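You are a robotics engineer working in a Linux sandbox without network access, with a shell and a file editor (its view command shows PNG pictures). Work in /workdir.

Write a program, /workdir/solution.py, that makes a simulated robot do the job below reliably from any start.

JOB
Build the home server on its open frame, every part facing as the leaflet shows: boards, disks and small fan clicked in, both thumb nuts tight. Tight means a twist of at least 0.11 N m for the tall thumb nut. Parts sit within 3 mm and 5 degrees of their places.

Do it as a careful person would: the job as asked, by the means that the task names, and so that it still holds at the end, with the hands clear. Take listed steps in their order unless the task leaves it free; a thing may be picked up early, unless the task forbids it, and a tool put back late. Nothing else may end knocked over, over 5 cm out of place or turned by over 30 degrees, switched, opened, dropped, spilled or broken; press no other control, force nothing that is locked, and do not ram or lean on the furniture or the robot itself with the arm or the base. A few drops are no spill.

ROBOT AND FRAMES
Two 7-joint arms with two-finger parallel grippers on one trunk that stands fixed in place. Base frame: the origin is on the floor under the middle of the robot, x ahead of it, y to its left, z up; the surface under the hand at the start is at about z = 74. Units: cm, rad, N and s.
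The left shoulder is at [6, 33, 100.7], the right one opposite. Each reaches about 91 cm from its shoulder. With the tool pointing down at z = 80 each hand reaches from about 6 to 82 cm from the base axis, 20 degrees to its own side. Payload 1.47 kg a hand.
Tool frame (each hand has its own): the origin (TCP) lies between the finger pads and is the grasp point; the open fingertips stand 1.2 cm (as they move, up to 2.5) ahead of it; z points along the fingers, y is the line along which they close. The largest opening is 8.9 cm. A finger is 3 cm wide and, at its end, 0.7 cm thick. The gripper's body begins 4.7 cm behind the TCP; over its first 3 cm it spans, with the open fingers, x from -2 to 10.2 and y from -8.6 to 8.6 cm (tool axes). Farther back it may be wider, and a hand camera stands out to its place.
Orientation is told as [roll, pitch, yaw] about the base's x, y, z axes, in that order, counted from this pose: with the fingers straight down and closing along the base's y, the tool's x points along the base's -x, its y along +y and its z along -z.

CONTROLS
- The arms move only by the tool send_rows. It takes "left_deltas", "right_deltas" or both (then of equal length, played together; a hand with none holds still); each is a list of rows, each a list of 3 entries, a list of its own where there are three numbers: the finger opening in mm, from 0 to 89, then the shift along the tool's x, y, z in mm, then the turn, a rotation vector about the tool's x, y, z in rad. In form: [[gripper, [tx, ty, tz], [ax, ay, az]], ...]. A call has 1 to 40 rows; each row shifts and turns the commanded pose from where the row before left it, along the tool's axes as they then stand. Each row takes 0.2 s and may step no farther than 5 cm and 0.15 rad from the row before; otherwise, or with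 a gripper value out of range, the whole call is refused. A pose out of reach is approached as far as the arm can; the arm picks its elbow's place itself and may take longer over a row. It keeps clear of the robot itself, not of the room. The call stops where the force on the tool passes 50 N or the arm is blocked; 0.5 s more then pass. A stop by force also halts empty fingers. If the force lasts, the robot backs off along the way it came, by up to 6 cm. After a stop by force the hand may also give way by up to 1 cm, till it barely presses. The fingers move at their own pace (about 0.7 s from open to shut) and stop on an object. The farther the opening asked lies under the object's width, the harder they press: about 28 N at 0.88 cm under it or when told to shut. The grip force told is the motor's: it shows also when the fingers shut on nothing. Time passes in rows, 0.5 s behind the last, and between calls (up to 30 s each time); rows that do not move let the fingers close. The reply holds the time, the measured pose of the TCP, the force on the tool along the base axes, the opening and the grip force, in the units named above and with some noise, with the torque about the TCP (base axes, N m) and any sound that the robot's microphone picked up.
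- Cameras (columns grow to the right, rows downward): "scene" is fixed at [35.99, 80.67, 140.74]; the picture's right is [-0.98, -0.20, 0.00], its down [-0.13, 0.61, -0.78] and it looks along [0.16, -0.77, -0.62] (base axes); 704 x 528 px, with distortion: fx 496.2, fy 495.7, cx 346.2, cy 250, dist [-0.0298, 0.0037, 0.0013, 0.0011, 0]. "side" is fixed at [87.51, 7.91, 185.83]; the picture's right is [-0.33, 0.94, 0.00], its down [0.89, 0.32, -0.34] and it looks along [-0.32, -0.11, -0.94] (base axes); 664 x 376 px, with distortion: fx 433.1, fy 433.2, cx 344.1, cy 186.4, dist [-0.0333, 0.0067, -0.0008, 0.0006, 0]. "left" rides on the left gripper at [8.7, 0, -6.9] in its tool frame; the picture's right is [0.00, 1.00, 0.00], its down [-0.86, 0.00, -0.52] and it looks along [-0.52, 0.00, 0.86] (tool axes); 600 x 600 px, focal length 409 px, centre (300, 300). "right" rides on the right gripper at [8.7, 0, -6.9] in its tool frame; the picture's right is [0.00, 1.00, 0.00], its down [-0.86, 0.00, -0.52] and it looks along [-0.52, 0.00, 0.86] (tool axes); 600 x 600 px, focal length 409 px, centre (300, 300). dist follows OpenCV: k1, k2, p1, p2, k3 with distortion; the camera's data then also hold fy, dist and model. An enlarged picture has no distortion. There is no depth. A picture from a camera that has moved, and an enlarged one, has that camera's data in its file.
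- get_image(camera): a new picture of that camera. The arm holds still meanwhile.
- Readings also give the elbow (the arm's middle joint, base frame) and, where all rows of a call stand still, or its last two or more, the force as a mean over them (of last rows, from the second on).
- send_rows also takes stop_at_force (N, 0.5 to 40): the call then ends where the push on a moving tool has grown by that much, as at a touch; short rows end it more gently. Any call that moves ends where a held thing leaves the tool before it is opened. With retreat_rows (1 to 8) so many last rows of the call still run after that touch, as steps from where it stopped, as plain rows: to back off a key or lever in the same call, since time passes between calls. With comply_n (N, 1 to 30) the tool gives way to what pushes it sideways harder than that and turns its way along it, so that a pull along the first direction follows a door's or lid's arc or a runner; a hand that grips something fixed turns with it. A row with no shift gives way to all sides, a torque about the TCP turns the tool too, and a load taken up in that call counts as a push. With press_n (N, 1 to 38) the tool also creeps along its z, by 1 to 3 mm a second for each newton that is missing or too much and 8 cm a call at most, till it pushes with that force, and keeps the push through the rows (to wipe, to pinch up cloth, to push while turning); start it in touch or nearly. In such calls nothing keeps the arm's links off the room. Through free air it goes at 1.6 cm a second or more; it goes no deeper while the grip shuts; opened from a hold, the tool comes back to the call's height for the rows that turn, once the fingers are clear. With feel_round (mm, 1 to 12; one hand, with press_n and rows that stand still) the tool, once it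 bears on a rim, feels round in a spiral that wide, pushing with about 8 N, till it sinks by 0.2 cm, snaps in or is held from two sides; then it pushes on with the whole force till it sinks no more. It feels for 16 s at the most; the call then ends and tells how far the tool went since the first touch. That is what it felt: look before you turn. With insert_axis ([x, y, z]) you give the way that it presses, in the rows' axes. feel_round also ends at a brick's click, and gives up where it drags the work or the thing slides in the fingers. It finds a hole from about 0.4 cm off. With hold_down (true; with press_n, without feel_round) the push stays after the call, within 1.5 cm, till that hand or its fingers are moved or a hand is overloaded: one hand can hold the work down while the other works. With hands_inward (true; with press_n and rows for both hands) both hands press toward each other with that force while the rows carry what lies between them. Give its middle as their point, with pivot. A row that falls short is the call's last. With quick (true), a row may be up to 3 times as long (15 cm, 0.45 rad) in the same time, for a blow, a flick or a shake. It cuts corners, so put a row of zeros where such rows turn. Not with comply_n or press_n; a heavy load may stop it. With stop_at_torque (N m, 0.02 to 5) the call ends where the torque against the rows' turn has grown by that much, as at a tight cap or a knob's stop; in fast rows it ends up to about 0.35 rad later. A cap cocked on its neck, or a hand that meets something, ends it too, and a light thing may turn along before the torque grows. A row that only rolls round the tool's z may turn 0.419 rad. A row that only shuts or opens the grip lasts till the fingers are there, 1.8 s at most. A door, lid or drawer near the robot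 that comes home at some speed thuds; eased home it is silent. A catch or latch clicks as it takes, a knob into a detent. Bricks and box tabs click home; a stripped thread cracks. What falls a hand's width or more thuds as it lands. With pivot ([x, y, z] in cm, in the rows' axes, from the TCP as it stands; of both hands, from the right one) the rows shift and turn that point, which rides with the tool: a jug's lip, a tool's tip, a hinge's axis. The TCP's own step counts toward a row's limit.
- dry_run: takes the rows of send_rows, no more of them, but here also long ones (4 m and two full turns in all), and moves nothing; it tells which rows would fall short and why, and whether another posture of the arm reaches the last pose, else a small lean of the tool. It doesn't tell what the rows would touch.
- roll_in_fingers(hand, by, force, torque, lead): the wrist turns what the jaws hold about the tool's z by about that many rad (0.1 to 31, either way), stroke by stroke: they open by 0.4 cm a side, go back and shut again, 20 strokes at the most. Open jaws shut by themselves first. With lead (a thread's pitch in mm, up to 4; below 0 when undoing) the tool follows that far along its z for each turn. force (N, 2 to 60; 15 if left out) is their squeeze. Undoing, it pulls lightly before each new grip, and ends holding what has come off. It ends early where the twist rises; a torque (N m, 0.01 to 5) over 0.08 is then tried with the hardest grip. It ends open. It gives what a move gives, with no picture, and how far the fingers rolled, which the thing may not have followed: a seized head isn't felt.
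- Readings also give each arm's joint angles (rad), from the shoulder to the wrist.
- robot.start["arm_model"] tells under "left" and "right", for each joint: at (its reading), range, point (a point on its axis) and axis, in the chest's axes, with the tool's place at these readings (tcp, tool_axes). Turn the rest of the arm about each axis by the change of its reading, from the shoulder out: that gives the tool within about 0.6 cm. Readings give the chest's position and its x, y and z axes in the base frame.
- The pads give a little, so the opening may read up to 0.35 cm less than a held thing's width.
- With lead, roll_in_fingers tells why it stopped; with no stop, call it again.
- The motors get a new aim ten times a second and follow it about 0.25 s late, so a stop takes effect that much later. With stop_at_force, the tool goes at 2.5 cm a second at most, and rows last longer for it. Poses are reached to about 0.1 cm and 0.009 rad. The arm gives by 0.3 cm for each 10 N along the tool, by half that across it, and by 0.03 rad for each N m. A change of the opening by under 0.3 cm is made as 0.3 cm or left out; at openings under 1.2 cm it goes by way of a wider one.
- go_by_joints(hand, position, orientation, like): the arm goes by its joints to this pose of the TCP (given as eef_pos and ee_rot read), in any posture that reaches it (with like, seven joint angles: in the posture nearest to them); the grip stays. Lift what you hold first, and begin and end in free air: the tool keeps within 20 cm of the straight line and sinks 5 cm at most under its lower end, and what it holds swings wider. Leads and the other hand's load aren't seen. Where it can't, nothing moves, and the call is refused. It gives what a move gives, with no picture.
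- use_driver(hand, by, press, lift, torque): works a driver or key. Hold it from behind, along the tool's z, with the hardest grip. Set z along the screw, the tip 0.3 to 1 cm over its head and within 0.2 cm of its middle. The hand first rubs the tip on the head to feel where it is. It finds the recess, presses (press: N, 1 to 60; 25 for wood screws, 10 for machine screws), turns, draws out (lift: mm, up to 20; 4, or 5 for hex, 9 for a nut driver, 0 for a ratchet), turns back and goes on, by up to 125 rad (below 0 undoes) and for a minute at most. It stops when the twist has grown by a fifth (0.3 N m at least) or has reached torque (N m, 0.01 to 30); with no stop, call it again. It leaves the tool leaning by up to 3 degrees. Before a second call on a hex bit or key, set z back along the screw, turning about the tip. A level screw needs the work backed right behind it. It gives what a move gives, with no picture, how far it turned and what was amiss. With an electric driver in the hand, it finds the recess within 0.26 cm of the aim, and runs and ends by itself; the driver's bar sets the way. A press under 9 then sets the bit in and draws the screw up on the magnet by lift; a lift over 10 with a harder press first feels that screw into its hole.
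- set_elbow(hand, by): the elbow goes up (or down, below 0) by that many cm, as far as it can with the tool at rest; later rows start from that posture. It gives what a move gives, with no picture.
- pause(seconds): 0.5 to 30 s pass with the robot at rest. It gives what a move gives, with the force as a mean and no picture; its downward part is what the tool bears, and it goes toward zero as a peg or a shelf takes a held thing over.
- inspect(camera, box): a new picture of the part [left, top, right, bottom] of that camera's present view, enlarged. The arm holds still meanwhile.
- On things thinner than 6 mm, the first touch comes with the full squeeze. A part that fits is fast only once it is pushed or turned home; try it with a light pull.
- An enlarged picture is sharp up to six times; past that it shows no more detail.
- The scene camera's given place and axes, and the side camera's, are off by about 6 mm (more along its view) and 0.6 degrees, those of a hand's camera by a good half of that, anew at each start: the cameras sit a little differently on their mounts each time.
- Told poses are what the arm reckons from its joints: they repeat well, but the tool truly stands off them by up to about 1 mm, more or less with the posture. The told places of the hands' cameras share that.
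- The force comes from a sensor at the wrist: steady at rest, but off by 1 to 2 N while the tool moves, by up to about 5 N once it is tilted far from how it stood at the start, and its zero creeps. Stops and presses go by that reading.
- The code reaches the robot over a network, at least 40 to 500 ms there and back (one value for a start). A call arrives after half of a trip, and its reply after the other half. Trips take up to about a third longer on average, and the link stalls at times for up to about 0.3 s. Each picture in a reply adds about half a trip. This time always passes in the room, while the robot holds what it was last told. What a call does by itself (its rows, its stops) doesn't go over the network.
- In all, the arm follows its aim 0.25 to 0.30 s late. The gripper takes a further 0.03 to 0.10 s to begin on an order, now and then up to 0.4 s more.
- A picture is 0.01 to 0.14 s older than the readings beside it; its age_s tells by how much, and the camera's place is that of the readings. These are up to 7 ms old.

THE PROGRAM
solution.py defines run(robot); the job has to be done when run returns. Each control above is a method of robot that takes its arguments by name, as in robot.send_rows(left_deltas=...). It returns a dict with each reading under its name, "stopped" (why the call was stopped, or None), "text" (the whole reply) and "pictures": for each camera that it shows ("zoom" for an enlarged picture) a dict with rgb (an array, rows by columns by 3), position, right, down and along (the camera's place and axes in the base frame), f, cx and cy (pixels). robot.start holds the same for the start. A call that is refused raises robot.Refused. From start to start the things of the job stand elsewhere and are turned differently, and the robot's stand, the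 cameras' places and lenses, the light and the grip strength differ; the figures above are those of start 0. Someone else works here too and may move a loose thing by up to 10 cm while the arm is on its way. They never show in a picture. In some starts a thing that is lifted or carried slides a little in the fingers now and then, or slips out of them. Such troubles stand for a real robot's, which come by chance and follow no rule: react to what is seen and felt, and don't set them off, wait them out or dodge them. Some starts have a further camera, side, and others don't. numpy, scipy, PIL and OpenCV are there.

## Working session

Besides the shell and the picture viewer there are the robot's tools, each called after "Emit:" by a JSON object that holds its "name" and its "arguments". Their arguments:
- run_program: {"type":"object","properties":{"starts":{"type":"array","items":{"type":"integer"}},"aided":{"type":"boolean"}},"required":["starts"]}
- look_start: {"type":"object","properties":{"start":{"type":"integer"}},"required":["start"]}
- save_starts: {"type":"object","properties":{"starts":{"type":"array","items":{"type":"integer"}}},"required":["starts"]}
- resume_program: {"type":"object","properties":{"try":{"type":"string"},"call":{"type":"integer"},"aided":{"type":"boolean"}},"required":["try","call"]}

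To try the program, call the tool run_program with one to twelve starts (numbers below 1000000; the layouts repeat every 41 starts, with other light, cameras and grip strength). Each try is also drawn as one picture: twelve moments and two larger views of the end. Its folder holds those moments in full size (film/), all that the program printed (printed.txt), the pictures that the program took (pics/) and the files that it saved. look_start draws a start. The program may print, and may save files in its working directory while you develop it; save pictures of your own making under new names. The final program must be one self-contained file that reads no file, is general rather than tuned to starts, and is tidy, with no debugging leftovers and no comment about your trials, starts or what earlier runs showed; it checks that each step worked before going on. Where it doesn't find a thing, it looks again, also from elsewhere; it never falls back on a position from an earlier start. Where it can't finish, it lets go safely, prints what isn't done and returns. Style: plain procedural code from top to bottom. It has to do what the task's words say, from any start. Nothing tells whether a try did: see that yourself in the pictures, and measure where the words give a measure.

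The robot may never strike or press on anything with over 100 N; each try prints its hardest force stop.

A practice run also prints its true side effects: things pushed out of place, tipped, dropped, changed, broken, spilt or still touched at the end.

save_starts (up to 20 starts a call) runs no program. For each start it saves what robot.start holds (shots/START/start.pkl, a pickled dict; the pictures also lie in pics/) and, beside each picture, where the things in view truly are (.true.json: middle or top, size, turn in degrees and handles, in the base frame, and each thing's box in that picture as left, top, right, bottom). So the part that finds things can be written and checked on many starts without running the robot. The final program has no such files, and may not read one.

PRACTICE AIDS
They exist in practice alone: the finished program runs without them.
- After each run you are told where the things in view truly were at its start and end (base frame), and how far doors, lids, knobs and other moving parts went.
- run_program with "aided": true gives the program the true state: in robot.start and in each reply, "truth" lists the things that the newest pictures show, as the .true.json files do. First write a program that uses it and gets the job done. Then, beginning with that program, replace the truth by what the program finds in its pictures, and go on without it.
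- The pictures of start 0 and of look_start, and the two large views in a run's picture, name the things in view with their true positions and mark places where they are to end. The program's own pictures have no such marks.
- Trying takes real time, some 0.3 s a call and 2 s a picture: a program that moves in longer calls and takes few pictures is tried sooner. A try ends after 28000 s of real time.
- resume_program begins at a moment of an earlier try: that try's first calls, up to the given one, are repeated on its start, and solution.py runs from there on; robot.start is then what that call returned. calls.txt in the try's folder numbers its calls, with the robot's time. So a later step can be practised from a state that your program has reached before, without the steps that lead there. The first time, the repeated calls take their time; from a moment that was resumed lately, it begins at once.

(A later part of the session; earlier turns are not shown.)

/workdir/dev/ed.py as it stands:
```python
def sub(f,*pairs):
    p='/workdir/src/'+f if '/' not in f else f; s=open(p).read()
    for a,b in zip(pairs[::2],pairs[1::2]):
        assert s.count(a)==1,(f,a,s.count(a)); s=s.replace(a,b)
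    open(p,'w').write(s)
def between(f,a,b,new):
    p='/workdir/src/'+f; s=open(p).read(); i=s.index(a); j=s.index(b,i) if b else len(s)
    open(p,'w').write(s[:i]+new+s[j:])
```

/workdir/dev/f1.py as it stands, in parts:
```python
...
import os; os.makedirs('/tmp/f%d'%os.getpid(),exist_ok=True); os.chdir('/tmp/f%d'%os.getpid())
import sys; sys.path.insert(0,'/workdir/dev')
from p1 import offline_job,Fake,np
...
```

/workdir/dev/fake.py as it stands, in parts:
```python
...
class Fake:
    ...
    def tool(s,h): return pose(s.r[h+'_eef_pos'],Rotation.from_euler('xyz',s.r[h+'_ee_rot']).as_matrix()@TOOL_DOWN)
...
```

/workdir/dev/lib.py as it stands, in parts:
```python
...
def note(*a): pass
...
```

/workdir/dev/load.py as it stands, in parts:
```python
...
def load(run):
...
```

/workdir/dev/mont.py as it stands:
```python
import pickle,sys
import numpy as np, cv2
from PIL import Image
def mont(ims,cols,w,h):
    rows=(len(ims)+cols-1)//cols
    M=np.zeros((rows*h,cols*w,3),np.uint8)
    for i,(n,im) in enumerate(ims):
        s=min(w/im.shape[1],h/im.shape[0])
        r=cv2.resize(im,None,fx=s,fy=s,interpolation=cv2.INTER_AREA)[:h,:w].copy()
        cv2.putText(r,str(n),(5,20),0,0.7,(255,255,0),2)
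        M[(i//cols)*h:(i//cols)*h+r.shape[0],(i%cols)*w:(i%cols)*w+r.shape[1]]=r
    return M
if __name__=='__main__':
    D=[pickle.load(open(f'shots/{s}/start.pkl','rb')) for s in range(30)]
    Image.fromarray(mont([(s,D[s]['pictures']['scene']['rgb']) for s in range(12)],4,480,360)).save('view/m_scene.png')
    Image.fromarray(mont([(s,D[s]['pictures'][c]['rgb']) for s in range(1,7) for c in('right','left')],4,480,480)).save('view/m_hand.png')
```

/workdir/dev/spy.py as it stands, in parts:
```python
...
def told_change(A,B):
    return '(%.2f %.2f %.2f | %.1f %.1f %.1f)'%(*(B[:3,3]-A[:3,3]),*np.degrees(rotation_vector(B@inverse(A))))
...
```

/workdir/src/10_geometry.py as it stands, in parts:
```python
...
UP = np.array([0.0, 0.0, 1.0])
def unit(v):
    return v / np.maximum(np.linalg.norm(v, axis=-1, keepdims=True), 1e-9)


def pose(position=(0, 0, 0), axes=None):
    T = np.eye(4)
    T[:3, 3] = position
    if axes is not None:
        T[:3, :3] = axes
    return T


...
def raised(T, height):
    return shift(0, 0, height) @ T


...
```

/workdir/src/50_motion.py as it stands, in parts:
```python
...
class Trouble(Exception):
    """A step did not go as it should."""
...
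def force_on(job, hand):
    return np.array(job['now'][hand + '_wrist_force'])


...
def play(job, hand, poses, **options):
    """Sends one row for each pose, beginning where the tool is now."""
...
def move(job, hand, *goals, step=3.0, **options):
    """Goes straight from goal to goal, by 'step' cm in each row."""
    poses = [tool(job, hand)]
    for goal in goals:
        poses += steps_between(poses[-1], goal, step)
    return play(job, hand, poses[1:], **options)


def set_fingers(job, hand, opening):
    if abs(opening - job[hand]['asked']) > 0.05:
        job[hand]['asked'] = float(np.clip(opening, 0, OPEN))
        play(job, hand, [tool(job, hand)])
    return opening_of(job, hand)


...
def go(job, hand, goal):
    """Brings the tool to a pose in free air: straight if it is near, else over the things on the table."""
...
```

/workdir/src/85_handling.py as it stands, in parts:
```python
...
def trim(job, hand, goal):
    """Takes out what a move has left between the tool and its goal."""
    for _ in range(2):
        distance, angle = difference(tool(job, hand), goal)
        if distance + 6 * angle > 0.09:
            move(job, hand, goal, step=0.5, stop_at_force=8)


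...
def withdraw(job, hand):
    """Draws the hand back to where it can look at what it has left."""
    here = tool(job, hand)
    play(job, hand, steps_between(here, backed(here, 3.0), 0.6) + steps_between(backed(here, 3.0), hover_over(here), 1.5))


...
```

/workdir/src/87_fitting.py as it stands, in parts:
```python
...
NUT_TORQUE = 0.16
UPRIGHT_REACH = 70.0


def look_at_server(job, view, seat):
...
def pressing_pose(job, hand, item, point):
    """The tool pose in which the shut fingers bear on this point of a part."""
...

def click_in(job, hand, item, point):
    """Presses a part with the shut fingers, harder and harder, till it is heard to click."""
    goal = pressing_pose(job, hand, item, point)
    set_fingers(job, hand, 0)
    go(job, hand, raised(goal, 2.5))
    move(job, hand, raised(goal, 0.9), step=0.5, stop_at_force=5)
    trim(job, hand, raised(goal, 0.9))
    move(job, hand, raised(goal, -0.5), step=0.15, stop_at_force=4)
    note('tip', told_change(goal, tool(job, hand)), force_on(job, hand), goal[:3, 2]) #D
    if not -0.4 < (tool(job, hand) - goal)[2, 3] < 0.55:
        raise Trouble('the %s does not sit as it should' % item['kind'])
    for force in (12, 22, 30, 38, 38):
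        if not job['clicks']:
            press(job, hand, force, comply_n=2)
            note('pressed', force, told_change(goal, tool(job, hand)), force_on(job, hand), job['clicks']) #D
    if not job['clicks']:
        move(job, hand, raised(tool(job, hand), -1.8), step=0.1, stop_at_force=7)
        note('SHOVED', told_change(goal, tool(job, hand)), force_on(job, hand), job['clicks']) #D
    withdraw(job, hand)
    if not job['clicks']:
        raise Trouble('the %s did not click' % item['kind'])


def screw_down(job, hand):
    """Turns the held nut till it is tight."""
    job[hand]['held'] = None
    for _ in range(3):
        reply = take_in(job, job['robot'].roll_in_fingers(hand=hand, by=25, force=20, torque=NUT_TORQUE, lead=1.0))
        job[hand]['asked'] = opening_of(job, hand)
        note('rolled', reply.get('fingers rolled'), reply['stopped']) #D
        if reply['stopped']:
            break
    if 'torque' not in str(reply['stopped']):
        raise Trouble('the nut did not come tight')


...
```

```bash
cd /workdir && cat > /tmp/e.py <<'EOF'
import sys; sys.path.insert(0,'/workdir/dev')
from ed import *
between('87_fitting.py','def click_in','def screw_down','''def bear_down(job, hand):
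    """Pushes down, harder step by step, till a click is heard. Under load the arm sags away from its shoulder,
    so it aims as much toward it, and each step takes out the drift and the side force that are left."""
    start, zero, sent = tool(job, hand)[:3, 3], force_on(job, hand), np.zeros(3)
    way = SAG * unit((job[hand]['model']['points'][0] - start) * [1, 1, 0]) - UP
    for _ in range(16):
        here, felt = tool(job, hand), force_on(job, hand) - zero
        if job['clicks'] or felt[2] > HARDEST_PUSH or start[2] - here[2, 3] > 0.7:
            break
        aside = (0.7 * (start - here[:3, 3]) + 0.02 * felt) * [1, 1, 0]
        step = way * np.clip(0.025 * (HARDEST_PUSH + 4 - felt[2]), 0.15, 0.45) + aside
        if play(job, hand, [pose(step / 2) @ here] + [pose(step) @ here] * 3)['stopped']:
            return
        sent += step
        note('pressed', tool(job, hand)[:3, 3] - start, force_on(job, hand), job['clicks']) #D
    move(job, hand, pose(-sent) @ tool(job, hand), step=0.6)


def click_in(job, hand, item, point):
    """Presses a part with the shut fingers till it is heard to click."""
    goal = pressing_pose(job, hand, item, point)
    set_fingers(job, hand, 0)
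    go(job, hand, raised(goal, 2.5))
    move(job, hand, raised(goal, 0.9), step=0.5, stop_at_force=5)
    trim(job, hand, raised(goal, 0.9))
    move(job, hand, raised(goal, -0.5), step=0.15, stop_at_force=4)
    note('tip', told_change(goal, tool(job, hand)), force_on(job, hand), goal[:3, 2]) #D
    if not -0.4 < (tool(job, hand) - goal)[2, 3] < 0.55:
        raise Trouble('the %s does not sit as it should' % item['kind'])
    bear_down(job, hand)
    withdraw(job, hand)
    if not job['clicks']:
        raise Trouble('the %s did not click' % item['kind'])


''')
sub('87_fitting.py','UPRIGHT_REACH = 70.0\n','UPRIGHT_REACH = 70.0\nHARDEST_PUSH, SAG = 42.0, 0.42\n')
EOF
python3 /tmp/e.py; grep -n -B14 -m1 "TROUBLE" runs/014_start3/log.txt | cut -c1-250; n=$(grep -m1 TROUBLE runs/014_start3/log.txt | cut -d' ' -f1); sed -n "$((n-5)),$((n+1))p" runs/014_start3/calls.log | cut -c1-700
```

```text
102-212 395 in hand nut 0.97 34 (-0.02 -0.00 -0.00 | 0.0 -0.0 0.0) 1.64
103-212 395 server 0.81 285 (-0.04 -0.01 0.00 | -0.0 -0.0 0.1)
104-213 398 touch (-0.03 0.05 0.41 | 0.1 0.2 -0.0) [-0.5  0.3 -0.2] 0
105-214 460 rolled 18.85 None
106-215 528 rolled 18.85 None
107-216 548 rolled 0.175 the twist at the wrist rose to the torque asked for
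108-218 550 server 0.87 295 (0.01 0.04 0.00 | -0.0 0.0 0.1)
109-218 550 SEATED nut 1.0 50 (0.00 -0.01 0.00 | 0.1 0.3 0.0)
110-218 550 CHECKPOINT
111-218 550 plan nut 5.2 ('left', array([ 0.  , -0.87, -0.5 ]), array([0.  , 2.34, 3.82]), 1.6, array([32.2, -5.1, 74. ]))
112-223 561 see nut 0.94 84 1 [50.83 34.64 74.82] yaw 91.2 tilt 89.8 moved (0.03 0.03 -0.01 | 0.0 -0.2 -0.2)
113-228 570 grip nut 1.64 1.68
114-229 570 in hand nut 1.0 13 (0.07 0.01 0.02 | -0.0 0.4 0.0) 1.68
115-234 577 REFUSED go_by_joints it found no way there; nothing moved
116:235 581 TROUBLE nut the left arm did not get through (None)
230 572.7 send_rows left {'left_deltas': 11} [52.47, 34.68, 84.13] [-0.1, -0.2, -0.3] [0.02, -0.01, 0.0] 1.68 None | left joints allow a turn about the tool's z of: [3.665, -3.84]
231 573.9 send_rows left {'left_deltas': 2} [52.53, 34.65, 87.6] [0.0, -0.3, -0.5] [0.05, 0.02, -0.01] 1.68 None | left joints allow a turn about the tool's z of: [3.84, -3.84]
232 575.6 go_by_joints left {'position': [43.26, 23.13, 91.94], 'orientation': [-0.61, -0.19, -2.83]} [43.21, 23.15, 91.95] [-0.4, -0.6, -0.4] [0.08, -0.04, -0.03] 1.68 None | 
233 577.4 go_by_joints left {'position': [38.56, 11.84, 92.02], 'orientation': [-0.69, 0.5, -2.88]} [38.58, 11.82, 92.06] [0.2, -0.4, -0.4] [0.05, 0.01, 0.07] 1.68 None | 
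234 580.2 send_rows left {'left_deltas': 10} [30.95, -5.24, 88.51] [0.3, -0.1, -0.5] [0.02, -0.01, 0.07] 1.68 None | left hand out of reach, approached as far as the arm can: row 10 (row 10: the arm would meet the other arm; short by 1.3 cm and 0.052 rad) / left joints allow a turn about the tool's z of: [5.411, -0.698]
235 581.1 send_rows left {'left_deltas': 3} [30.97, -5.21, 88.39] [0.4, 0.0, -0.4] [0.03, 0.0, 0.08] 1.68 None | left hand out of reach, approached as far as the arm can: row 1 (row 1: the arm would meet the other arm; short by 2.5 cm and 0.017 rad) / left joints allow a turn about the tool's z of: [1.745, -0.698]
236 583.4 go_by_joints left {'position': [38.66, 12.48, 92.13], 'orientation': [-0.7, 0.47, -2.88]} [38.66, 12.55, 92.15] [0.2, -0.2, -0.6] [0.07, 0.0, 0.06] 1.68 None | 
```

```bash
cd /workdir && grep -n -B8 -m1 "TROUBLE" runs/014_start7/log.txt | cut -c1-250; n=$(grep -m1 TROUBLE runs/014_start7/log.txt | cut -d' ' -f1); sed -n "$((n-5)),$((n+1))p" runs/014_start7/calls.log | cut -c1-400; cat src/80_survey.py
```

```text
159-318 869 touch (-0.01 0.02 0.08 | 0.0 0.1 -0.3) [-0.2 -0.4  0.4] 0
160-319 871 pushed (-0.01 0.01 0.08 | 0.0 0.4 -0.1) [-0.6 -0.1  9.7] 0
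161-331 888 tip (0.01 -0.05 0.16 | 0.1 0.0 -0.1) [0.  0.  0.4] [-0. -0. -1.]
162-332 889 pressed 12 (0.02 -0.05 0.12 | -0.1 -0.3 -0.1) [-1.2  1.2 10.8] 0
163-333 891 pressed 22 (0.03 -0.06 0.09 | -0.1 -0.2 0.1) [-2.3  1.2 21.1] 0
164-334 892 pressed 30 (0.02 -0.03 -0.01 | -0.1 -0.2 0.1) [-5.   1.3 30.5] 1
165-335 895 CHECKPOINT
166-335 895 plan disk 0.3 ('left', array([-0.  , -0.26, -0.97]), array([0.  , 0.12, 7.6 ]), 0.7, array([49.14, -1.  , 74.8 ]))
167:335 895 TROUBLE disk there is no clear way for the left arm
330 885.5 send_rows left {'left_deltas': 1, 'stop_at_force': 8} [42.72, 11.39, 84.81] [-0.3, -0.3, 0.2] [0.07, -0.06, -0.02] 0.0 None | left joints allow a turn about the tool's z of: [5.061, -0.873]
331 887.8 send_rows left {'left_deltas': 10, 'stop_at_force': 4} [42.73, 11.39, 84.05] [0.0, 0.0, 0.4] [0.02, -0.04, -0.01] 0.0 stopped in row 8 (left hand): the force on the tool changed by as much as was asked; the commanded pose now lies on the row's line, as far along as the tool got | left joints allow a turn about the tool's z of: [5.061, -0.873] / stopped in row 8 (left hand): the force on 
332 889.3 send_rows left {'left_deltas': 4, 'press_n': 12, 'insert_axis': [-0.0, -0.0, 1.0], 'comply_n': 2} [42.74, 11.39, 84.01] [-1.2, 1.2, 10.8] [0.11, 0.0, -0.01] 0.0 None | left joints allow a turn about the tool's z of: [5.061, -0.873]
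333 890.8 send_rows left {'left_deltas': 4, 'press_n': 22, 'insert_axis': [0.0, -0.0, 1.0], 'comply_n': 2} [42.75, 11.38, 83.98] [-2.3, 1.2, 21.1] [0.11, 0.01, -0.13] 0.0 None | left joints allow a turn about the tool's z of: [5.061, -0.873]
334 892.4 send_rows left {'left_deltas': 4, 'press_n': 30, 'insert_axis': [0.0, -0.0, 1.0], 'comply_n': 2} [42.74, 11.41, 83.88] [-5.0, 1.3, 30.5] [0.22, 0.13, 0.19] 0.0 None | left joints allow a turn about the tool's z of: [5.061, -0.873] / heard: snap
335 894.9 send_rows left {'left_deltas': 9} [42.34, 11.71, 89.23] [0.0, -0.6, -0.1] [0.1, -0.02, -0.03] 0.0 None | left joints allow a turn about the tool's z of: [5.061, -0.873]
336 898.5 go_by_joints left {'position': [66.6, 10.01, 111.73], 'orientation': [0.0, 0.37, 3.14]} [66.63, 10.04, 111.79] [0.0, -0.8, -0.4] [0.11, -0.03, 0.02] 0.0 None | 


# ---------------------------------------------------------------- taking stock

# Each hand's views of its half of the table: target (x, y), heading, slant (degrees) and distance.
SURVEY = [((64, 10), 180, 10, 48), ((80, 36), 170, 2, 47), ((58, 50), 130, 22, 48), ((56, 50), 40, 32, 54),
          ((58, 10), 0, 28, 52)]
LEVEL, UNEVEN = [1, 1, 1e-4, 1e-5, 1e-5, 0.15], [1.5, 1.5, 0.5, 0.1, 0.1, 0.15]
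FOUND = 0.38

# The loose things in the order in which they are searched for, and how each is laid out: turn and height of its foot.
STOCK = ['board', 'holder', 'memory', 'memory', 'disk', 'disk', 'power supply', 'large fan', 'large fan', 'cooler',
         'small fan', 'card', 'processor', 'nut', 'nut']
LAID_OUT = {'board': [(UPRIGHT, 0.7)], 'memory': [(UPRIGHT, 0.6)], 'disk': [(UPRIGHT, 0.6)], 'processor': [(UPRIGHT, 1.0)],
            'card': [(ON_FACE, -0.2), (ON_BACK, -0.2), (UPRIGHT, 0.6)], 'nut': [(ON_FACE, 0), (UPRIGHT, 0)]}
HOLDER_SLOTS = {'memory': (-8.4, -4.2, 4.2, 8.4), 'disk': (-8.4, -4.2, 4.2, 8.4), 'card': (0,)}


def set_bounds(job, front, right, left):
    """The table, and the walls that may stand close to its ends."""
    job['table'] = (front, right, left)
    solids = [box('unknown', (front, 200), (right, left), (0, TABLE)),
              box('unknown', (-50, 200), (right - 50, right - 9), (0, 250)),
              box('unknown', (-50, 200), (left + 9, left + 50), (0, 250))]
    job['bounds'] = [thing('room', own_shape=shape(each)) for each in solids]


def begin(robot):
    job = dict(robot=robot, now={}, things=[], clicks=0, grips={kind: grips_on(kind) for kind in GRIP_PLACES},
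               frame=thing('frame'), loose=[thing(kind) for kind in STOCK])
    for hand in HANDS:
        job[hand] = dict(model=arm_model(robot.start, hand), held=None, asked=OPEN, mount=np.eye(4))
    take_in(job, robot.start)
    for hand in HANDS:
        told = robot.start['pictures'][hand]
        job[hand].update(camera=inverse(tool(job, hand)) @ camera_pose(told),
                         lens=dict(f=told['f'], centre=np.array([told['cx'], told['cy']])))
    set_bounds(job, 25, -55, 65)
    return job


def survey_views(job, aside=0.0):
    """Pictures of the whole table from high up, with the headings turned aside by this angle."""
    views = []
    for hand, side in zip(HANDS, (1, -1)):
        for (x, y), heading, slant, distance in SURVEY:
            T = aimed(job, hand, np.array([x, side * y, TABLE]), distance, side * np.radians(heading) + aside, np.radians(slant))
            if postures(job[hand]['model'], [T])[1][0] and room_for(job, hand, [T], job['bounds'])[0] > 1.5:
                travel(job, hand, T)
                views.append(picture(job, hand))
    return views


def views_round(job, hand, target, distance):
    """Pictures of one place from about four sides."""
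    toward = (job[hand]['model']['points'][0] - target) * [1, 1, 0]
    places = vantages(job, hand, target + unit(toward) * max(np.linalg.norm(toward) - 56, 0), distance)
    views = []
    for T in sorted(places.values(), key=lambda T: postures(job[hand]['model'], [T])[0][0, 6])[1::max(len(places) // 4, 1)]:
        travel(job, hand, T)
        take_in(job, job['robot'].pause(seconds=0.5))
        views.append(picture(job, hand))
    return views


def nearer_hand(job, point):
    return min(HANDS, key=lambda hand: np.linalg.norm(job[hand]['model']['points'][0] - point))


def table_area(job):
    front, right, left = job['table']
    return np.arange(front - 6, front + 66, CELL), np.arange(right - 3, left + 3, CELL)


def find_table(job, views):
    area = np.arange(10, 115, CELL), np.arange(-90, 100, CELL)
    bare = evidence(views, area, TABLE, 0) > 0.4
    rows, columns = np.flatnonzero(bare.sum(1) > 60), np.flatnonzero(bare.sum(0) > 40)
    if len(rows) and len(columns):
        set_bounds(job, area[0][rows[0]], *area[1][columns[[0, -1]]])


def find_leaflet(job, views):
    """The leaflet's stand is in the arms' way, so it joins the bounds."""
    (rows, columns), foot, spread = table_area(job), thing('leaflet foot'), [2, 2, 0.4, 0.02, 0.02, 0.15]
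    rough = guesses(views, (rows[90:], columns[60:-60]), foot, resting('leaflet foot', turn(-0.53, 0, 0), TABLE + 0.5),
                    3, np.arange(-126, -50, 4))
    leaflet = thing('leaflet', best_match(foot, [T for _, T in rough], views, job['things'], spread)[1])
    if fit(leaflet, views, job['things'], spread, reaches=(2.0, 1.2, 0.7)) > 0.5:
        job['bounds'].append(leaflet)
        job['things'].append(leaflet)


def rough_poses(job, item, views, fallen):
    """Where a thing seems to be: as it is laid out or, if it may have fallen, on any side and on top of other things."""
    kind = item['kind']
    rests = LAID_OUT.get(kind, [(UPRIGHT, 0)])
    if fallen:
        rests = rests + list(itertools.product(RESTS.get(kind, ALL_SIDES), (0, PLATE, 1.8, 3.5, 6.0)))
    rough = sum((guesses(views, table_area(job), item, resting(kind, R, TABLE + foot), 3) for R, foot in rests), [])
    rough = [T for _, T in sorted(rough, key=lambda guess: -guess[0])[:min(3 + len(rests), 16)]]
    return rough + [holder['T'] @ shift(x, 0, 0.6) @ turn(0, 0, np.pi / 2 * way * (kind == 'card'))
                    for holder in job['things'] if holder['kind'] == 'holder'
                    for x in HOLDER_SLOTS.get(kind, ()) for way in ((1, -1) if kind == 'card' else (1,))]


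def locate(job, item, views, poses, fallen=False):
    """Adds a thing to the known ones if the views show it near one of these poses, rather level than askew."""
    score, T = best_match(item, poses, views, job['things'], UNEVEN if item['uneven'] else LEVEL)
    if fallen and not item['uneven']:
        askew = best_match(item, poses, views, job['things'], UNEVEN)
        if askew[0] > max(score + 0.06, FOUND):
            (score, T), item['uneven'] = askew, True
    note('found' if score > FOUND else 'MISSED', item['kind'], round(score, 2), len(poses), told_pose(copy_at(item, T)), item['uneven']) #D
    if score > FOUND:
        put_at(item, T)
        job['things'] += group_of(item)
        for view in views:
            explain(view, item)


def find_things(job, views, items, suspect=None):
    """Finds these things anew: where they were, else anywhere on the table, else wherever they may have fallen."""
    known = [item for item in without(items, suspect) if among(item, job['things'])]
    job['things'] = without(job['things'], *sum(map(group_of, items), []))
    for view in views:
        study(view, job['things'])
    job['bare'] = evidence(views, table_area(job), TABLE, 0) > 0.3
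    for item in known:
        locate(job, item, views, [item['T']])
    for item in without(items, suspect, *job['things']):
        locate(job, item, views, rough_poses(job, item, views, False))
    if suspect:
        seated = [suspect['T']] if clearance(suspect['shape'], suspect['T'], job['things'])[0] < 0.2 else []
        locate(job, suspect, views, seated + rough_poses(job, suspect, views, True), True)


def look_again(job, suspect=None, aside=0.0):
    """Surveys the table anew, and looks closely round the place where a suspect part was last."""
    views = survey_views(job, aside)
    if suspect and suspect['T'][2, 3] > TABLE - 10:
        place = np.r_[middle_of(suspect)[:2], TABLE + 2]
        job['things'] = without(job['things'], suspect)
        views += views_round(job, nearer_hand(job, place), place, 30)
    keep_views(job, views, suspect) #D
    find_things(job, views, [job['frame']] + job['loose'], suspect)
    if not among(job['frame'], job['things']):
        raise Trouble('the frame is not to be seen')


def take_stock(job):
    """Finds the table, the frame and all parts, and calibrates the hand cameras on the frame."""
    for hand in HANDS:
        move(job, hand, pose(resting_place(job, hand)[:3, 3] + [8, 0, 0], tool(job, hand)[:3, :3]), step=4.5)
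    views, frame = [], job['frame']
    for aside in (0, 0.4, -0.4):
        if not among(frame, job['things']):
            views += survey_views(job, aside)
            for view in views:
                study(view, [])
            find_table(job, views)
            find_things(job, views, [frame])
    if not among(frame, job['things']):
        raise Trouble('the frame is not to be seen')
    find_leaflet(job, views)
    for hand in HANDS[::-1]:
        own = [view for view in views if view['hand'] == hand]
        calibrate(job, hand, frame, own + views_round(job, hand, middle_of(frame), 24))
        note('mount', hand, job[hand]['mount'][:3, 3], rotation_vector(job[hand]['mount']) * 1000, told_pose(frame)) #D
    keep_views(job, views, None) #D
    find_things(job, views, job['loose'])
```

```bash
cd /workdir && grep -v "found\|CHECKPOINT" runs/014_start4/log.txt | sed -n '/plan disk/,$p' | cut -c1-200 | sed 's/array//g' | head -90
```

```text
388 1136 plan disk 0.3 ('right', ([-0.  , -0.26, -0.97]), ([0.  , 0.12, 7.6 ]), 0.7, ([66.24,  8.31, 74.8 ]))
391 1142 see disk 0.98 88 1 [ 50.11 -25.82  78.1 ] yaw -91.4 tilt 0.1 moved (0.04 -0.05 0.00 | -0.1 0.0 -0.3)
396 1152 grip disk 0.7 0.69
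397 1152 in hand disk 0.95 43 (0.00 -0.00 -0.00 | 0.2 0.0 0.0) 0.69
402 1162 in hand disk 0.98 55 (0.12 0.01 0.00 | -0.0 0.1 0.0) 0.69
402 1162 server 0.88 877 (-0.08 0.06 0.00 | 0.0 -0.0 -0.4)
404 1165 in hand disk 0.98 55 (0.03 0.00 0.00 | -0.0 0.0 0.0) 0.69
404 1165 server 0.87 780 (-0.02 -0.00 0.00 | 0.0 -0.0 -0.0)
405 1169 touch (0.04 0.09 2.52 | 0.2 0.3 -0.0) [-0.6 -0.3  0.2] 0
406 1173 felt (0.04 0.22 0.70 | 0.4 0.2 -0.1) [ 0.1 -0.3  0.5] 0
407 1175 pushed (0.07 0.20 0.68 | 0.3 0.1 0.0) [-2.6 -1.8  8.5] 0
409 1178 in hand disk 1.0 54 (-0.01 0.01 0.01 | -0.1 -0.0 0.0) 0.69
409 1178 server 0.87 843 (0.00 0.01 0.00 | 0.0 -0.0 0.0)
411 1182 in hand disk 1.0 54 (0.00 0.01 0.00 | -0.1 0.0 0.0) 0.69
411 1182 server 0.87 794 (0.01 -0.02 0.00 | -0.0 -0.0 -0.0)
413 1186 touch (0.04 0.09 2.48 | 0.0 0.1 -0.0) [-0.4 -0.1  0.1] 0
414 1190 felt (0.07 0.22 0.68 | 0.3 0.3 -0.0) [ 0.  -0.3  0.7] 0
415 1192 pushed (0.10 0.20 0.65 | 0.3 0.2 0.0) [-2.9 -2.   9.3] 0
417 1194 in hand disk 1.0 54 (-0.02 -0.00 0.01 | 0.0 -0.0 -0.0) 0.69
417 1194 server 0.88 844 (-0.01 0.03 0.00 | -0.0 -0.0 0.0)
419 1197 in hand disk 1.0 54 (0.01 0.01 0.00 | -0.0 0.0 0.0) 0.69
419 1197 server 0.85 782 (0.02 -0.02 0.00 | 0.0 -0.0 0.0)
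421 1202 touch (0.08 0.04 2.52 | 0.2 -0.2 0.0) [-0.4 -0.2 -0.3] 0
422 1206 felt (0.01 0.20 0.64 | 0.9 -0.4 0.1) [-0.2 -0.4  0.7] 0
423 1208 pushed (0.07 0.21 0.62 | 0.8 -0.5 0.1) [-2.3 -1.9  8.4] 0
424 1210 TROUBLE disk the disk does not go into its place
428 1218 in hand disk 1.0 54 (-0.01 0.01 0.00 | -0.1 -0.0 0.0) 0.69
430 1222 down disk (-0.03 -0.04 0.67 | -0.3 0.1 -0.1) [ 0.5 -1.1  0. ]
466 1284 plan disk 0.3 ('right', ([-0.  , -0.26, -0.97]), ([0.  , 0.12, 7.6 ]), 0.7, ([66.18,  8.31, 74.8 ]))
468 1318 see disk 1.0 88 1 [ 49.94 -25.83  78.1 ] yaw -91.6 tilt 0.4 moved (-0.02 -0.01 0.00 | 0.1 0.0 -0.0)
472 1326 grip disk 0.7 0.69
473 1326 in hand disk 1.0 42 (0.03 0.02 -0.00 | -0.0 0.0 0.1) 0.69
478 1337 in hand disk 0.92 52 (-0.12 -0.00 0.00 | 0.0 -0.1 -0.0) 0.69
478 1337 server 0.88 878 (-0.00 0.07 0.00 | 0.0 -0.0 -0.0)
480 1340 in hand disk 0.92 52 (-0.10 0.00 0.00 | 0.0 -0.1 0.0) 0.69
480 1340 server 0.85 790 (-0.01 -0.02 0.00 | 0.0 -0.0 -0.0)
483 1347 touch (0.02 -0.03 1.30 | 0.1 0.0 -0.3) [ 0.4 -0.6  0.6] 0
484 1349 pushed (0.07 -0.09 1.23 | 0.6 0.1 -0.1) [ 0.2 -1.3  8.4] 0
486 1352 in hand disk 0.92 53 (-0.04 0.03 0.00 | -0.3 -0.0 0.1) 0.71
486 1352 server 0.87 871 (-0.03 0.01 0.00 | 0.0 -0.0 -0.0)
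488 1355 in hand disk 0.9 52 (-0.04 -0.00 0.00 | -0.1 -0.0 -0.0) 0.69
488 1355 server 0.85 794 (0.03 -0.00 0.00 | 0.0 -0.0 0.0)
490 1362 touch (0.11 -0.09 1.35 | -0.0 -0.2 -0.1) [ 3.2 -1.7  0.4] 0
491 1363 pushed (0.16 -0.14 1.24 | 0.5 -0.2 0.2) [ 2.2 -2.2  8.6] 0
492 1365 pushed (0.16 -0.16 1.22 | 0.5 -0.3 0.2) [ 0.9 -1.6  9.7] 0
494 1367 in hand disk 0.87 53 (-0.03 -0.01 0.00 | 0.1 -0.0 -0.0) 0.71
494 1367 server 0.87 862 (-0.01 0.01 0.00 | 0.0 -0.0 -0.0)
496 1370 in hand disk 0.88 52 (-0.04 -0.01 0.00 | 0.0 -0.0 -0.0) 0.69
496 1370 server 0.86 806 (-0.00 0.02 0.00 | 0.0 -0.0 0.0)
498 1376 touch (-0.03 -0.11 1.72 | -0.2 -0.2 0.1) [ 1.2 -0.6  0.4] 0
499 1378 pushed (0.10 -0.12 1.46 | 0.1 -0.3 0.1) [ 2.5 -0.5  5.1] 0
500 1380 pushed (0.12 -0.14 1.30 | 0.4 -0.3 0.1) [ 1.2 -1.6  9.1] 0
501 1381 pushed (0.11 -0.15 1.30 | 0.3 -0.4 0.2) [ 1.9 -1.3  9.1] 0
502 1384 TROUBLE disk the disk does not go into its place
506 1391 in hand disk 0.92 52 (0.04 0.01 -0.00 | -0.1 0.0 0.0) 0.69
507 1394 down disk (0.02 0.04 1.48 | -0.1 -0.1 0.2) [ 0.7 -1.1 -0.3]
545 1465 plan disk 0.3 ('right', ([-0.  , -0.26, -0.97]), ([0.  , 0.12, 7.6 ]), 0.7, ([66.17,  8.31, 74.8 ]))
547 1499 see disk 1.0 88 1 [ 50.   -25.82  78.1 ] yaw -91.6 tilt 0.3 moved (0.02 0.00 0.00 | 0.1 0.0 -0.2)
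551 1507 grip disk 0.7 0.69
552 1507 in hand disk 1.0 42 (0.01 0.01 -0.00 | 0.0 0.0 0.1) 0.69
557 1518 in hand disk 1.0 54 (0.08 -0.00 0.00 | 0.0 0.0 0.0) 0.69
557 1518 server 0.88 874 (-0.02 0.05 0.00 | 0.0 -0.0 -0.0)
559 1521 in hand disk 0.98 54 (0.00 0.00 0.00 | -0.0 -0.0 0.0) 0.69
559 1521 server 0.88 780 (-0.01 0.04 0.00 | 0.0 -0.0 -0.0)
562 1526 touch (0.01 0.05 2.35 | 0.1 0.1 -0.1) [-0.7 -0.2 -0.4] 0
563 1530 felt (0.03 0.22 0.60 | 0.6 -0.1 0.1) [ 0.1 -0.3  1.1] 0
564 1532 pushed (0.05 0.16 0.58 | 0.5 -0.2 0.0) [-2.3 -1.5  8.5] 0
572 1548 tip (0.03 0.02 0.11 | 0.1 -0.2 0.2) [-0.3 -0.4  0.6] [ 0.26 -0.03 -0.97]
573 1549 pressed 12 (0.13 0.17 0.05 | 0.6 -0.4 0.2) [-0.5 -0.2 10.5] 0
574 1551 pressed 22 (0.01 -0.01 -0.07 | 0.6 -0.1 0.3) [-6.6 -5.4 21.5] 1
575 1554 plan disk 0.8 ('right', ([-0.  ,  0.26, -0.97]), ([ 0.  , -0.12,  7.6 ]), 0.7, ([65.78,  5.62, 74.8 ]))
577 1558 see disk 1.0 78 1 [ 50.15 -21.65  78.1 ] yaw 88.3 tilt 0.1 moved (0.10 -0.04 0.00 | -0.1 -0.0 -0.1)
581 1567 grip disk 0.7 0.69
582 1567 in hand disk 0.98 43 (-0.04 0.01 0.00 | 0.1 -0.0 0.1) 0.69
587 1577 in hand disk 0.87 53 (-0.10 0.00 0.00 | 0.0 -0.1 0.0) 0.69
587 1577 server 0.85 791 (0.02 -0.03 0.00 | 0.0 -0.0 0.0)
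589 1581 in hand disk 0.89 53 (-0.13 -0.04 0.00 | 0.3 -0.1 -0.2) 0.69
589 1581 server 0.86 686 (-0.01 0.00 0.00 | 0.0 -0.0 -0.0)
592 1587 touch (-0.14 0.04 3.66 | 0.1 0.0 -0.0) [-2.1  0.3  0.6] 0
593 1591 felt (-0.08 -0.63 2.85 | 1.3 -0.6 -0.6) [-1.8 -0.4  0.4] 0
594 1592 pushed (-0.25 -0.49 2.84 | 1.6 -0.1 -0.4) [-2.6 -3.1  8.9] 0
595 1594 TROUBLE disk the disk slipped out of the fingers
631 1662 plan disk 0.9 ('left', ([-0.  ,  0.26, -0.97]), ([ 0.  , -0.12,  8.35]), 0.7, ([65.81,  5.54, 74.8 ]))
633 1696 see disk 1.0 92 1 [65.55  5.57 79.3 ] yaw 82.5 tilt 13.0 moved (-0.01 0.01 -0.01 | 0.1 -0.2 0.1)
638 1706 grip disk 0.7 0.69
639 1706 in hand disk 1.0 58 (-0.02 0.00 0.00 | -0.1 0.0 0.0) 0.69
644 1716 in hand disk 1.0 58 (-0.01 0.00 0.00 | -0.1 -0.0 0.0) 0.69
644 1716 server 0.86 806 (-0.04 0.05 0.00 | 0.0 -0.0 -0.0)
646 1720 in hand disk 0.96 56 (-0.13 -0.00 0.01 | -0.0 -0.1 0.0) 0.69
646 1720 server 0.83 647 (0.02 -0.02 0.00 | 0.0 -0.0 0.0)
```

```bash
cd /workdir && cat dev/mm.py; ls runs/014_start4/s{397,402,404,473,478,480,582,587}* ; python3 dev/mm.py a 4 450 runs/014_start4/s{397,402,404,473,478,480,582,587}*; grep -h -B1 "SLID" runs/014_start*/log.txt | grep -v "^--" | cut -c1-120 | head -70
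```

```text
#!/usr/bin/env python3
# usage: mm.py out cols size [r] files...
import sys,os,numpy as np
sys.path.insert(0,'/workdir/dev')
from mont import mont
from PIL import Image
out,cols,size=sys.argv[1],int(sys.argv[2]),int(sys.argv[3]); fs=sys.argv[4:]
rot=fs[0]=='r'
if rot: fs=fs[1:]
ims=[]
for f in fs:
    a=np.array(Image.open(f).convert('RGB'))
    if rot: a=a[::-1,::-1]
    ims.append((os.path.basename(f)[:-4],a))
h=int(size*ims[0][1].shape[0]/ims[0][1].shape[1])
Image.fromarray(mont(ims,cols,size,h)).save('/workdir/view/'+out+'.png')
runs/014_start4/s397_hold_disk.jpg
runs/014_start4/s402_seat_disk.jpg
runs/014_start4/s404_seat_disk.jpg
runs/014_start4/s473_hold_disk.jpg
runs/014_start4/s478_seat_disk.jpg
runs/014_start4/s480_seat_disk.jpg
runs/014_start4/s582_hold_disk.jpg
runs/014_start4/s587_seat_disk.jpg
68 175 in hand board 0.79 208 (-0.23 0.01 0.12 | -0.4 0.1 -0.7) 2.39
68 175   SLID? 0.92 213 (-0.24 -0.06 0.28 | 0.3 0.2 -0.2)
172 391 in hand memory 0.57 53 (0.21 0.02 -0.00 | -0.0 0.1 0.4) 0.78
172 391   SLID? 0.82 51 (0.53 0.05 -0.53 | -0.4 4.2 0.1)
827 2011 in hand large fan 0.24 33 (0.07 -0.06 -0.00 | 0.0 0.1 -0.3) 2.48
827 2011   SLID? 0.81 36 (0.62 -0.07 0.19 | 0.2 1.7 -0.4)
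834 2038 in hand large fan 0.52 31 (-0.06 -0.01 -0.00 | 0.0 -0.0 -0.1) 2.48
834 2038   SLID? 0.71 24 (-0.45 0.02 0.16 | -0.0 -1.3 0.1)
836 2041 in hand large fan 0.39 33 (0.03 -0.04 -0.01 | 0.0 0.1 -0.2) 2.48
836 2041   SLID? 0.84 25 (0.61 -0.04 -0.24 | 0.1 2.1 -0.3)
843 2068 in hand large fan 0.43 30 (-0.07 -0.00 -0.00 | -0.0 -0.0 -0.0) 2.48
843 2068   SLID? 0.44 64 (1.12 0.00 -0.37 | 0.0 9.3 0.0)
900 2225 in hand large fan 0.56 34 (0.03 -0.00 -0.01 | 0.0 0.1 0.0) 2.48
900 2225   SLID? 0.91 34 (0.65 -0.06 -0.18 | 0.1 3.9 -0.4)
908 2243 in hand large fan 0.56 41 (-0.01 0.00 -0.00 | -0.0 -0.1 0.0) 2.48
908 2243   SLID? 0.82 34 (-0.68 0.04 0.14 | -0.1 -4.9 0.3)
289 782 in hand small fan 0.53 45 (0.00 -0.00 0.01 | 0.1 0.2 -0.1) 5.0
289 782   SLID? 0.69 45 (0.06 -0.00 0.02 | 0.0 1.9 -0.1)
425 1002 in hand power supply 0.24 104 (0.03 0.01 0.01 | -0.0 0.3 0.5) 4.05
425 1002   SLID? 0.88 88 (0.00 0.06 -0.63 | 0.1 0.0 -0.1)
264 580 in hand memory 0.58 31 (0.00 0.00 -0.00 | -0.0 -0.0 0.1) 0.67
264 580   SLID? 0.77 39 (-0.11 0.01 0.36 | -0.2 -0.5 0.2)
236 476 in hand cooler 0.57 54 (-0.04 0.00 0.01 | 0.1 0.4 -0.1) 5.6
236 476   SLID? 0.84 62 (-0.01 -0.00 0.09 | 0.1 -3.1 -0.2)
```

View /workdir/view/a.png

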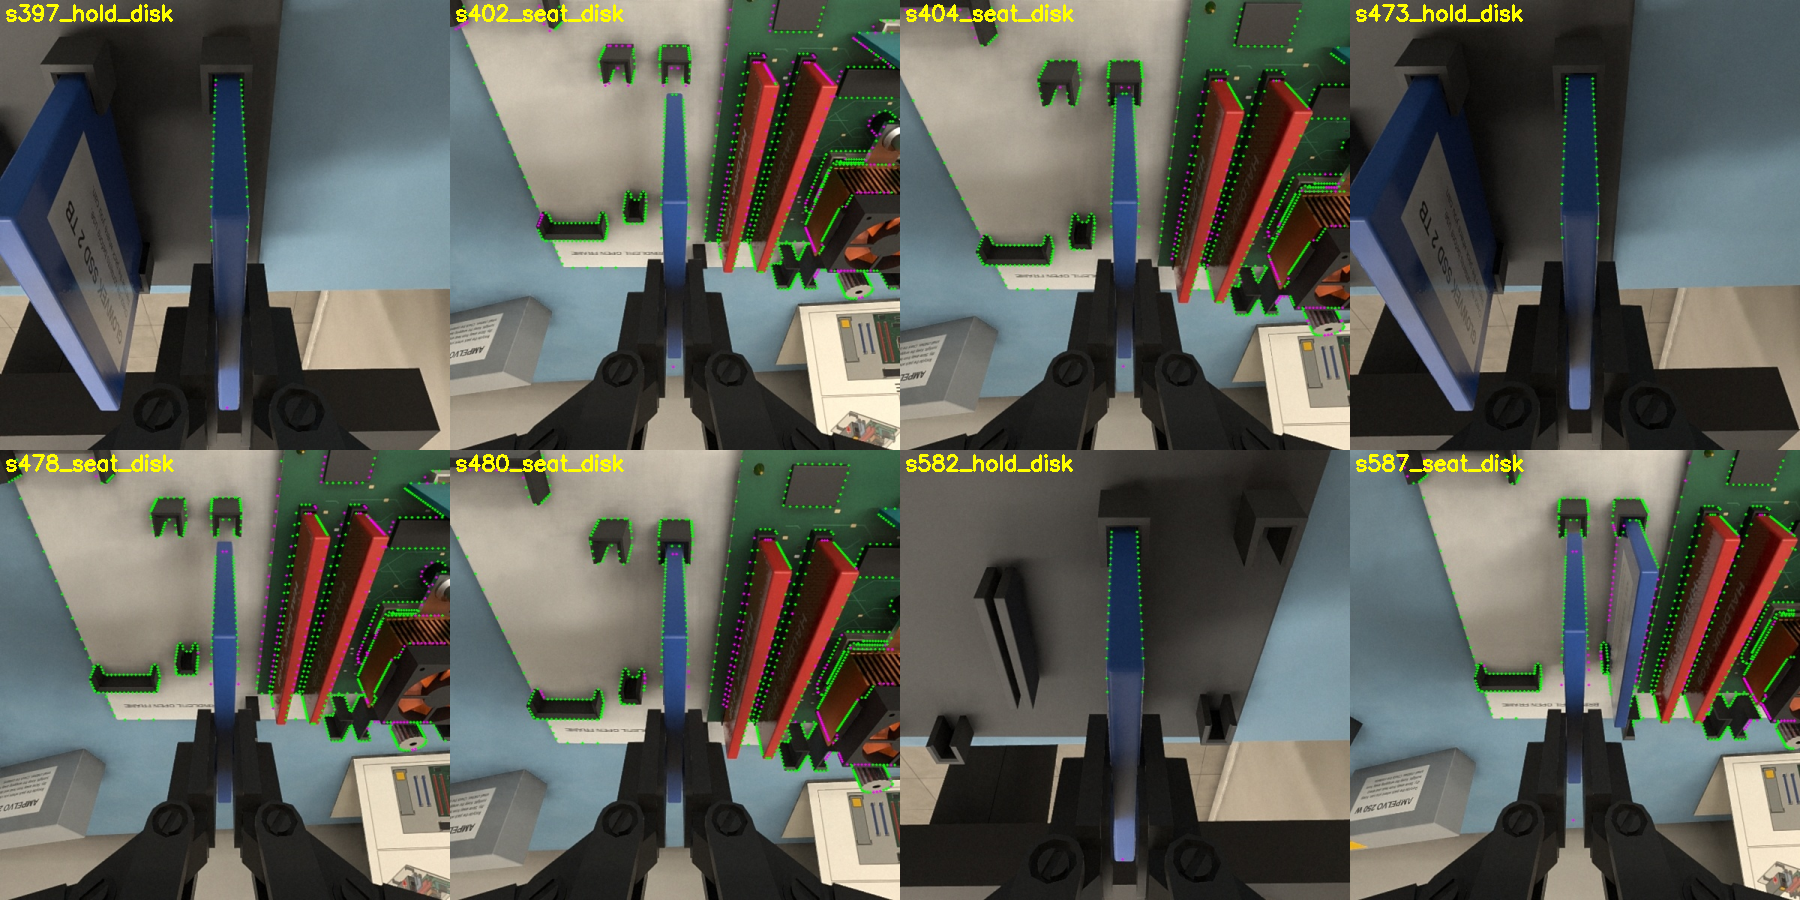

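```bash
cd /workdir && for s in 0 2 3 4 5 7 8 10 13 16 20 26; do grep -h "slipped" runs/014_start$s/log.txt | while read n t rest; do g=$(awk -v n=$n '$1<=n && $3=="grip"{l=$1" "$2} END{print l}' runs/014_start$s/log.txt); echo "start $s call $n t $t grip at $g: $rest"; sed -n "${n}p" runs/014_start$s/calls.log | sed 's/| left joints allow.*\]\]*//' | cut -c1-260; done; done; python3 - <<'EOF'
import pickle,numpy as np
for s in range(0,30,1):
    p=pickle.load(open(f'/workdir/shots/{s}/start.pkl','rb'))['pictures']
    print(s,np.round(p['scene']['position']),round(p['scene']['f']),'side' in p and np.round(p['side']['position']),end=' ; ')
m=pickle.load(open(f'/workdir/shots/0/start.pkl','rb'))['arm_model']['left']; print(m['range'],m['point'])
EOF
```

```text
start 2 call 254 t 536 grip at 252 533: TROUBLE cooler the cooler slipped out of the fingers
254 536.2 send_rows left {'left_deltas': 11} [48.42, 27.44, 84.85] [-0.2, 0.1, -0.3] [-0.01, -0.03, -0.02] 4.03 stopped in row 11 (left hand): the held thing left the tool; the commanded pose is now the measured one  / stopped in row 11 (left hand): the held t
start 2 call 850 t 2099 grip at 821 2001: TROUBLE large fan the large fan slipped out of the fingers
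850 2098.8 send_rows right {'right_deltas': 12} [70.2, -41.21, 85.06] [-1.2, 0.4, -0.1] [-0.11, -0.19, -0.06] 0.99 stopped in row 12 (right hand): the held thing left the tool; the commanded pose is now the measured one | right joints allow a turn about the to
start 4 call 233 t 650 grip at 231 648: TROUBLE nut the nut slipped out of the fingers
233 650.5 send_rows left {'left_deltas': 11} [50.92, 56.86, 79.77] [-0.4, 1.1, 1.2] [-0.07, 0.02, -0.06] 0.0 stopped in row 8 (left hand): the held thing left the tool; the commanded pose is now the measured one  / stopped in row 8 (left hand): the held thing 
start 4 call 595 t 1594 grip at 581 1567: TROUBLE disk the disk slipped out of the fingers
595 1593.9 send_rows right {'right_deltas': 8} [64.56, 6.0, 85.23] [-0.5, -0.4, 2.2] [0.05, 0.04, 0.0] 0.0 stopped in row 4 (right hand): the force on the tool passed its limit at 50 N (the readings are from after the stop); the commanded pose is now the measu
start 4 call 670 t 1772 grip at 669 1769: TROUBLE power supply the power supply slipped out of the fingers
670 1772.4 send_rows right {'right_deltas': 11} [86.44, -13.89, 87.87] [-0.2, -0.1, 0.1] [0.0, -0.03, -0.01] 2.44 stopped in row 11 (right hand): the held thing left the tool; the commanded pose is now the measured one | right joints allow a turn about the too
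start 10 call 94 t 199 grip at 90 193: TROUBLE processor the processor slipped out of the fingers
94 199.0 go_by_joints left {'position': [69.09, 12.9, 87.19], 'orientation': [-0.0, -0.0, -3.05]} [68.82, 12.96, 87.19] [-0.1, 0.0, -0.3] [-0.01, -0.02, -0.01] 2.44 stopped (left hand): the held thing left the tool; the commanded pose is now the measured one |
start 13 call 92 t 226 grip at 90 223: TROUBLE processor the processor slipped out of the fingers
92 225.8 send_rows left {'left_deltas': 11} [49.15, 17.54, 83.9] [0.0, 0.1, 0.1] [-0.01, -0.01, 0.02] 2.36 stopped in row 11 (left hand): the held thing left the tool; the commanded pose is now the measured one  / stopped in row 11 (left hand): the held thing 
0 [ 36.  81. 141.] 496 [ 88.   8. 186.] ; 1 [-44. 133. 185.] 710 [ 60.  29. 231.] ; 2 [ 16.  78. 150.] 546 [ 75.  19. 195.] ; 3 [ 23.  86. 151.] 618 [ 64.  26. 190.] ; 4 [ 84.  85. 166.] 499 [-14. 190. 222.] ; 5 [ 87. 105. 171.] 709 [ -3.   9. 219.] ; 6 [  1.  85. 142.] 614 [ 18. -15. 222.] ; 7 [ 45.  90. 140.] 529 [ 17.  17. 182.] ; 8 [ 77.  79. 160.] 564 [ 21.  34. 185.] ; 9 [ 81.  81. 148.] 560 [ 37.  37. 179.] ; 10 [ 85.  77. 168.] 506 [ 14.  40. 220.] ; 11 [ -7.  83. 154.] 528 [ 52.  39. 193.] ; 12 [  0. 109. 178.] 710 [ 70.   6. 228.] ; 13 [-12. 181. 209.] 710 [ 42.  19. 188.] ; 14 [ 83.  93. 147.] 522 [ 42.  11. 194.] ; 15 [ 27.  98. 151.] 511 [ 62.   3. 198.] ; 16 [  1.  78. 143.] 689 [ 31.  14. 195.] ; 17 [ 66. 128. 211.] 710 [ 35. -21. 192.] ; 18 [ 40.  61. 169.] 476 [ 72.   9. 189.] ; 19 [  2. 118. 219.] 710 [  7.  11. 218.] ; 20 [ 13.  80. 157.] 618 [  5.  18. 226.] ; 21 [-43. 103. 211.] 710 [ 67. -11. 225.] ; 22 [ 82. -32. 170.] 441 [ 26.   4. 188.] ; 23 [ 97. -43. 167.] 492 [ 38.  32. 189.] ; 24 [ 22. 108. 161.] 710 [ 66. -10. 222.] ; 25 [ 78. 137. 198.]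 710 [  6.  71. 147.] ; 26 [-33.  99. 207.] 710 [ 81.   2. 188.] ; 27 [ 75. -57. 168.] 486 [ 24.  12. 191.] ; 28 [ 29.  87. 149.] 468 [ 33.  28. 185.] ; 29 [  4.  84. 142.] 634 [ 72.   7. 189.] ; [[-3.05433, 3.05433], [-2.02458, 2.05949], [-3.05433, 3.05433], [-0.05236, 3.15905], [-3.05433, 3.05433], [-1.65806, 3.10669], [-3.05433, 3.05433]] [[6.0, 33.0, 0.0], [6.0, 33.0, 0.0], [3.79, 34.14, 29.19], [8.32, 31.53, 29.64], [38.53, 14.1, 25.57], [38.53, 14.1, 25.57], [45.12, 10.31, 15.87]]
```

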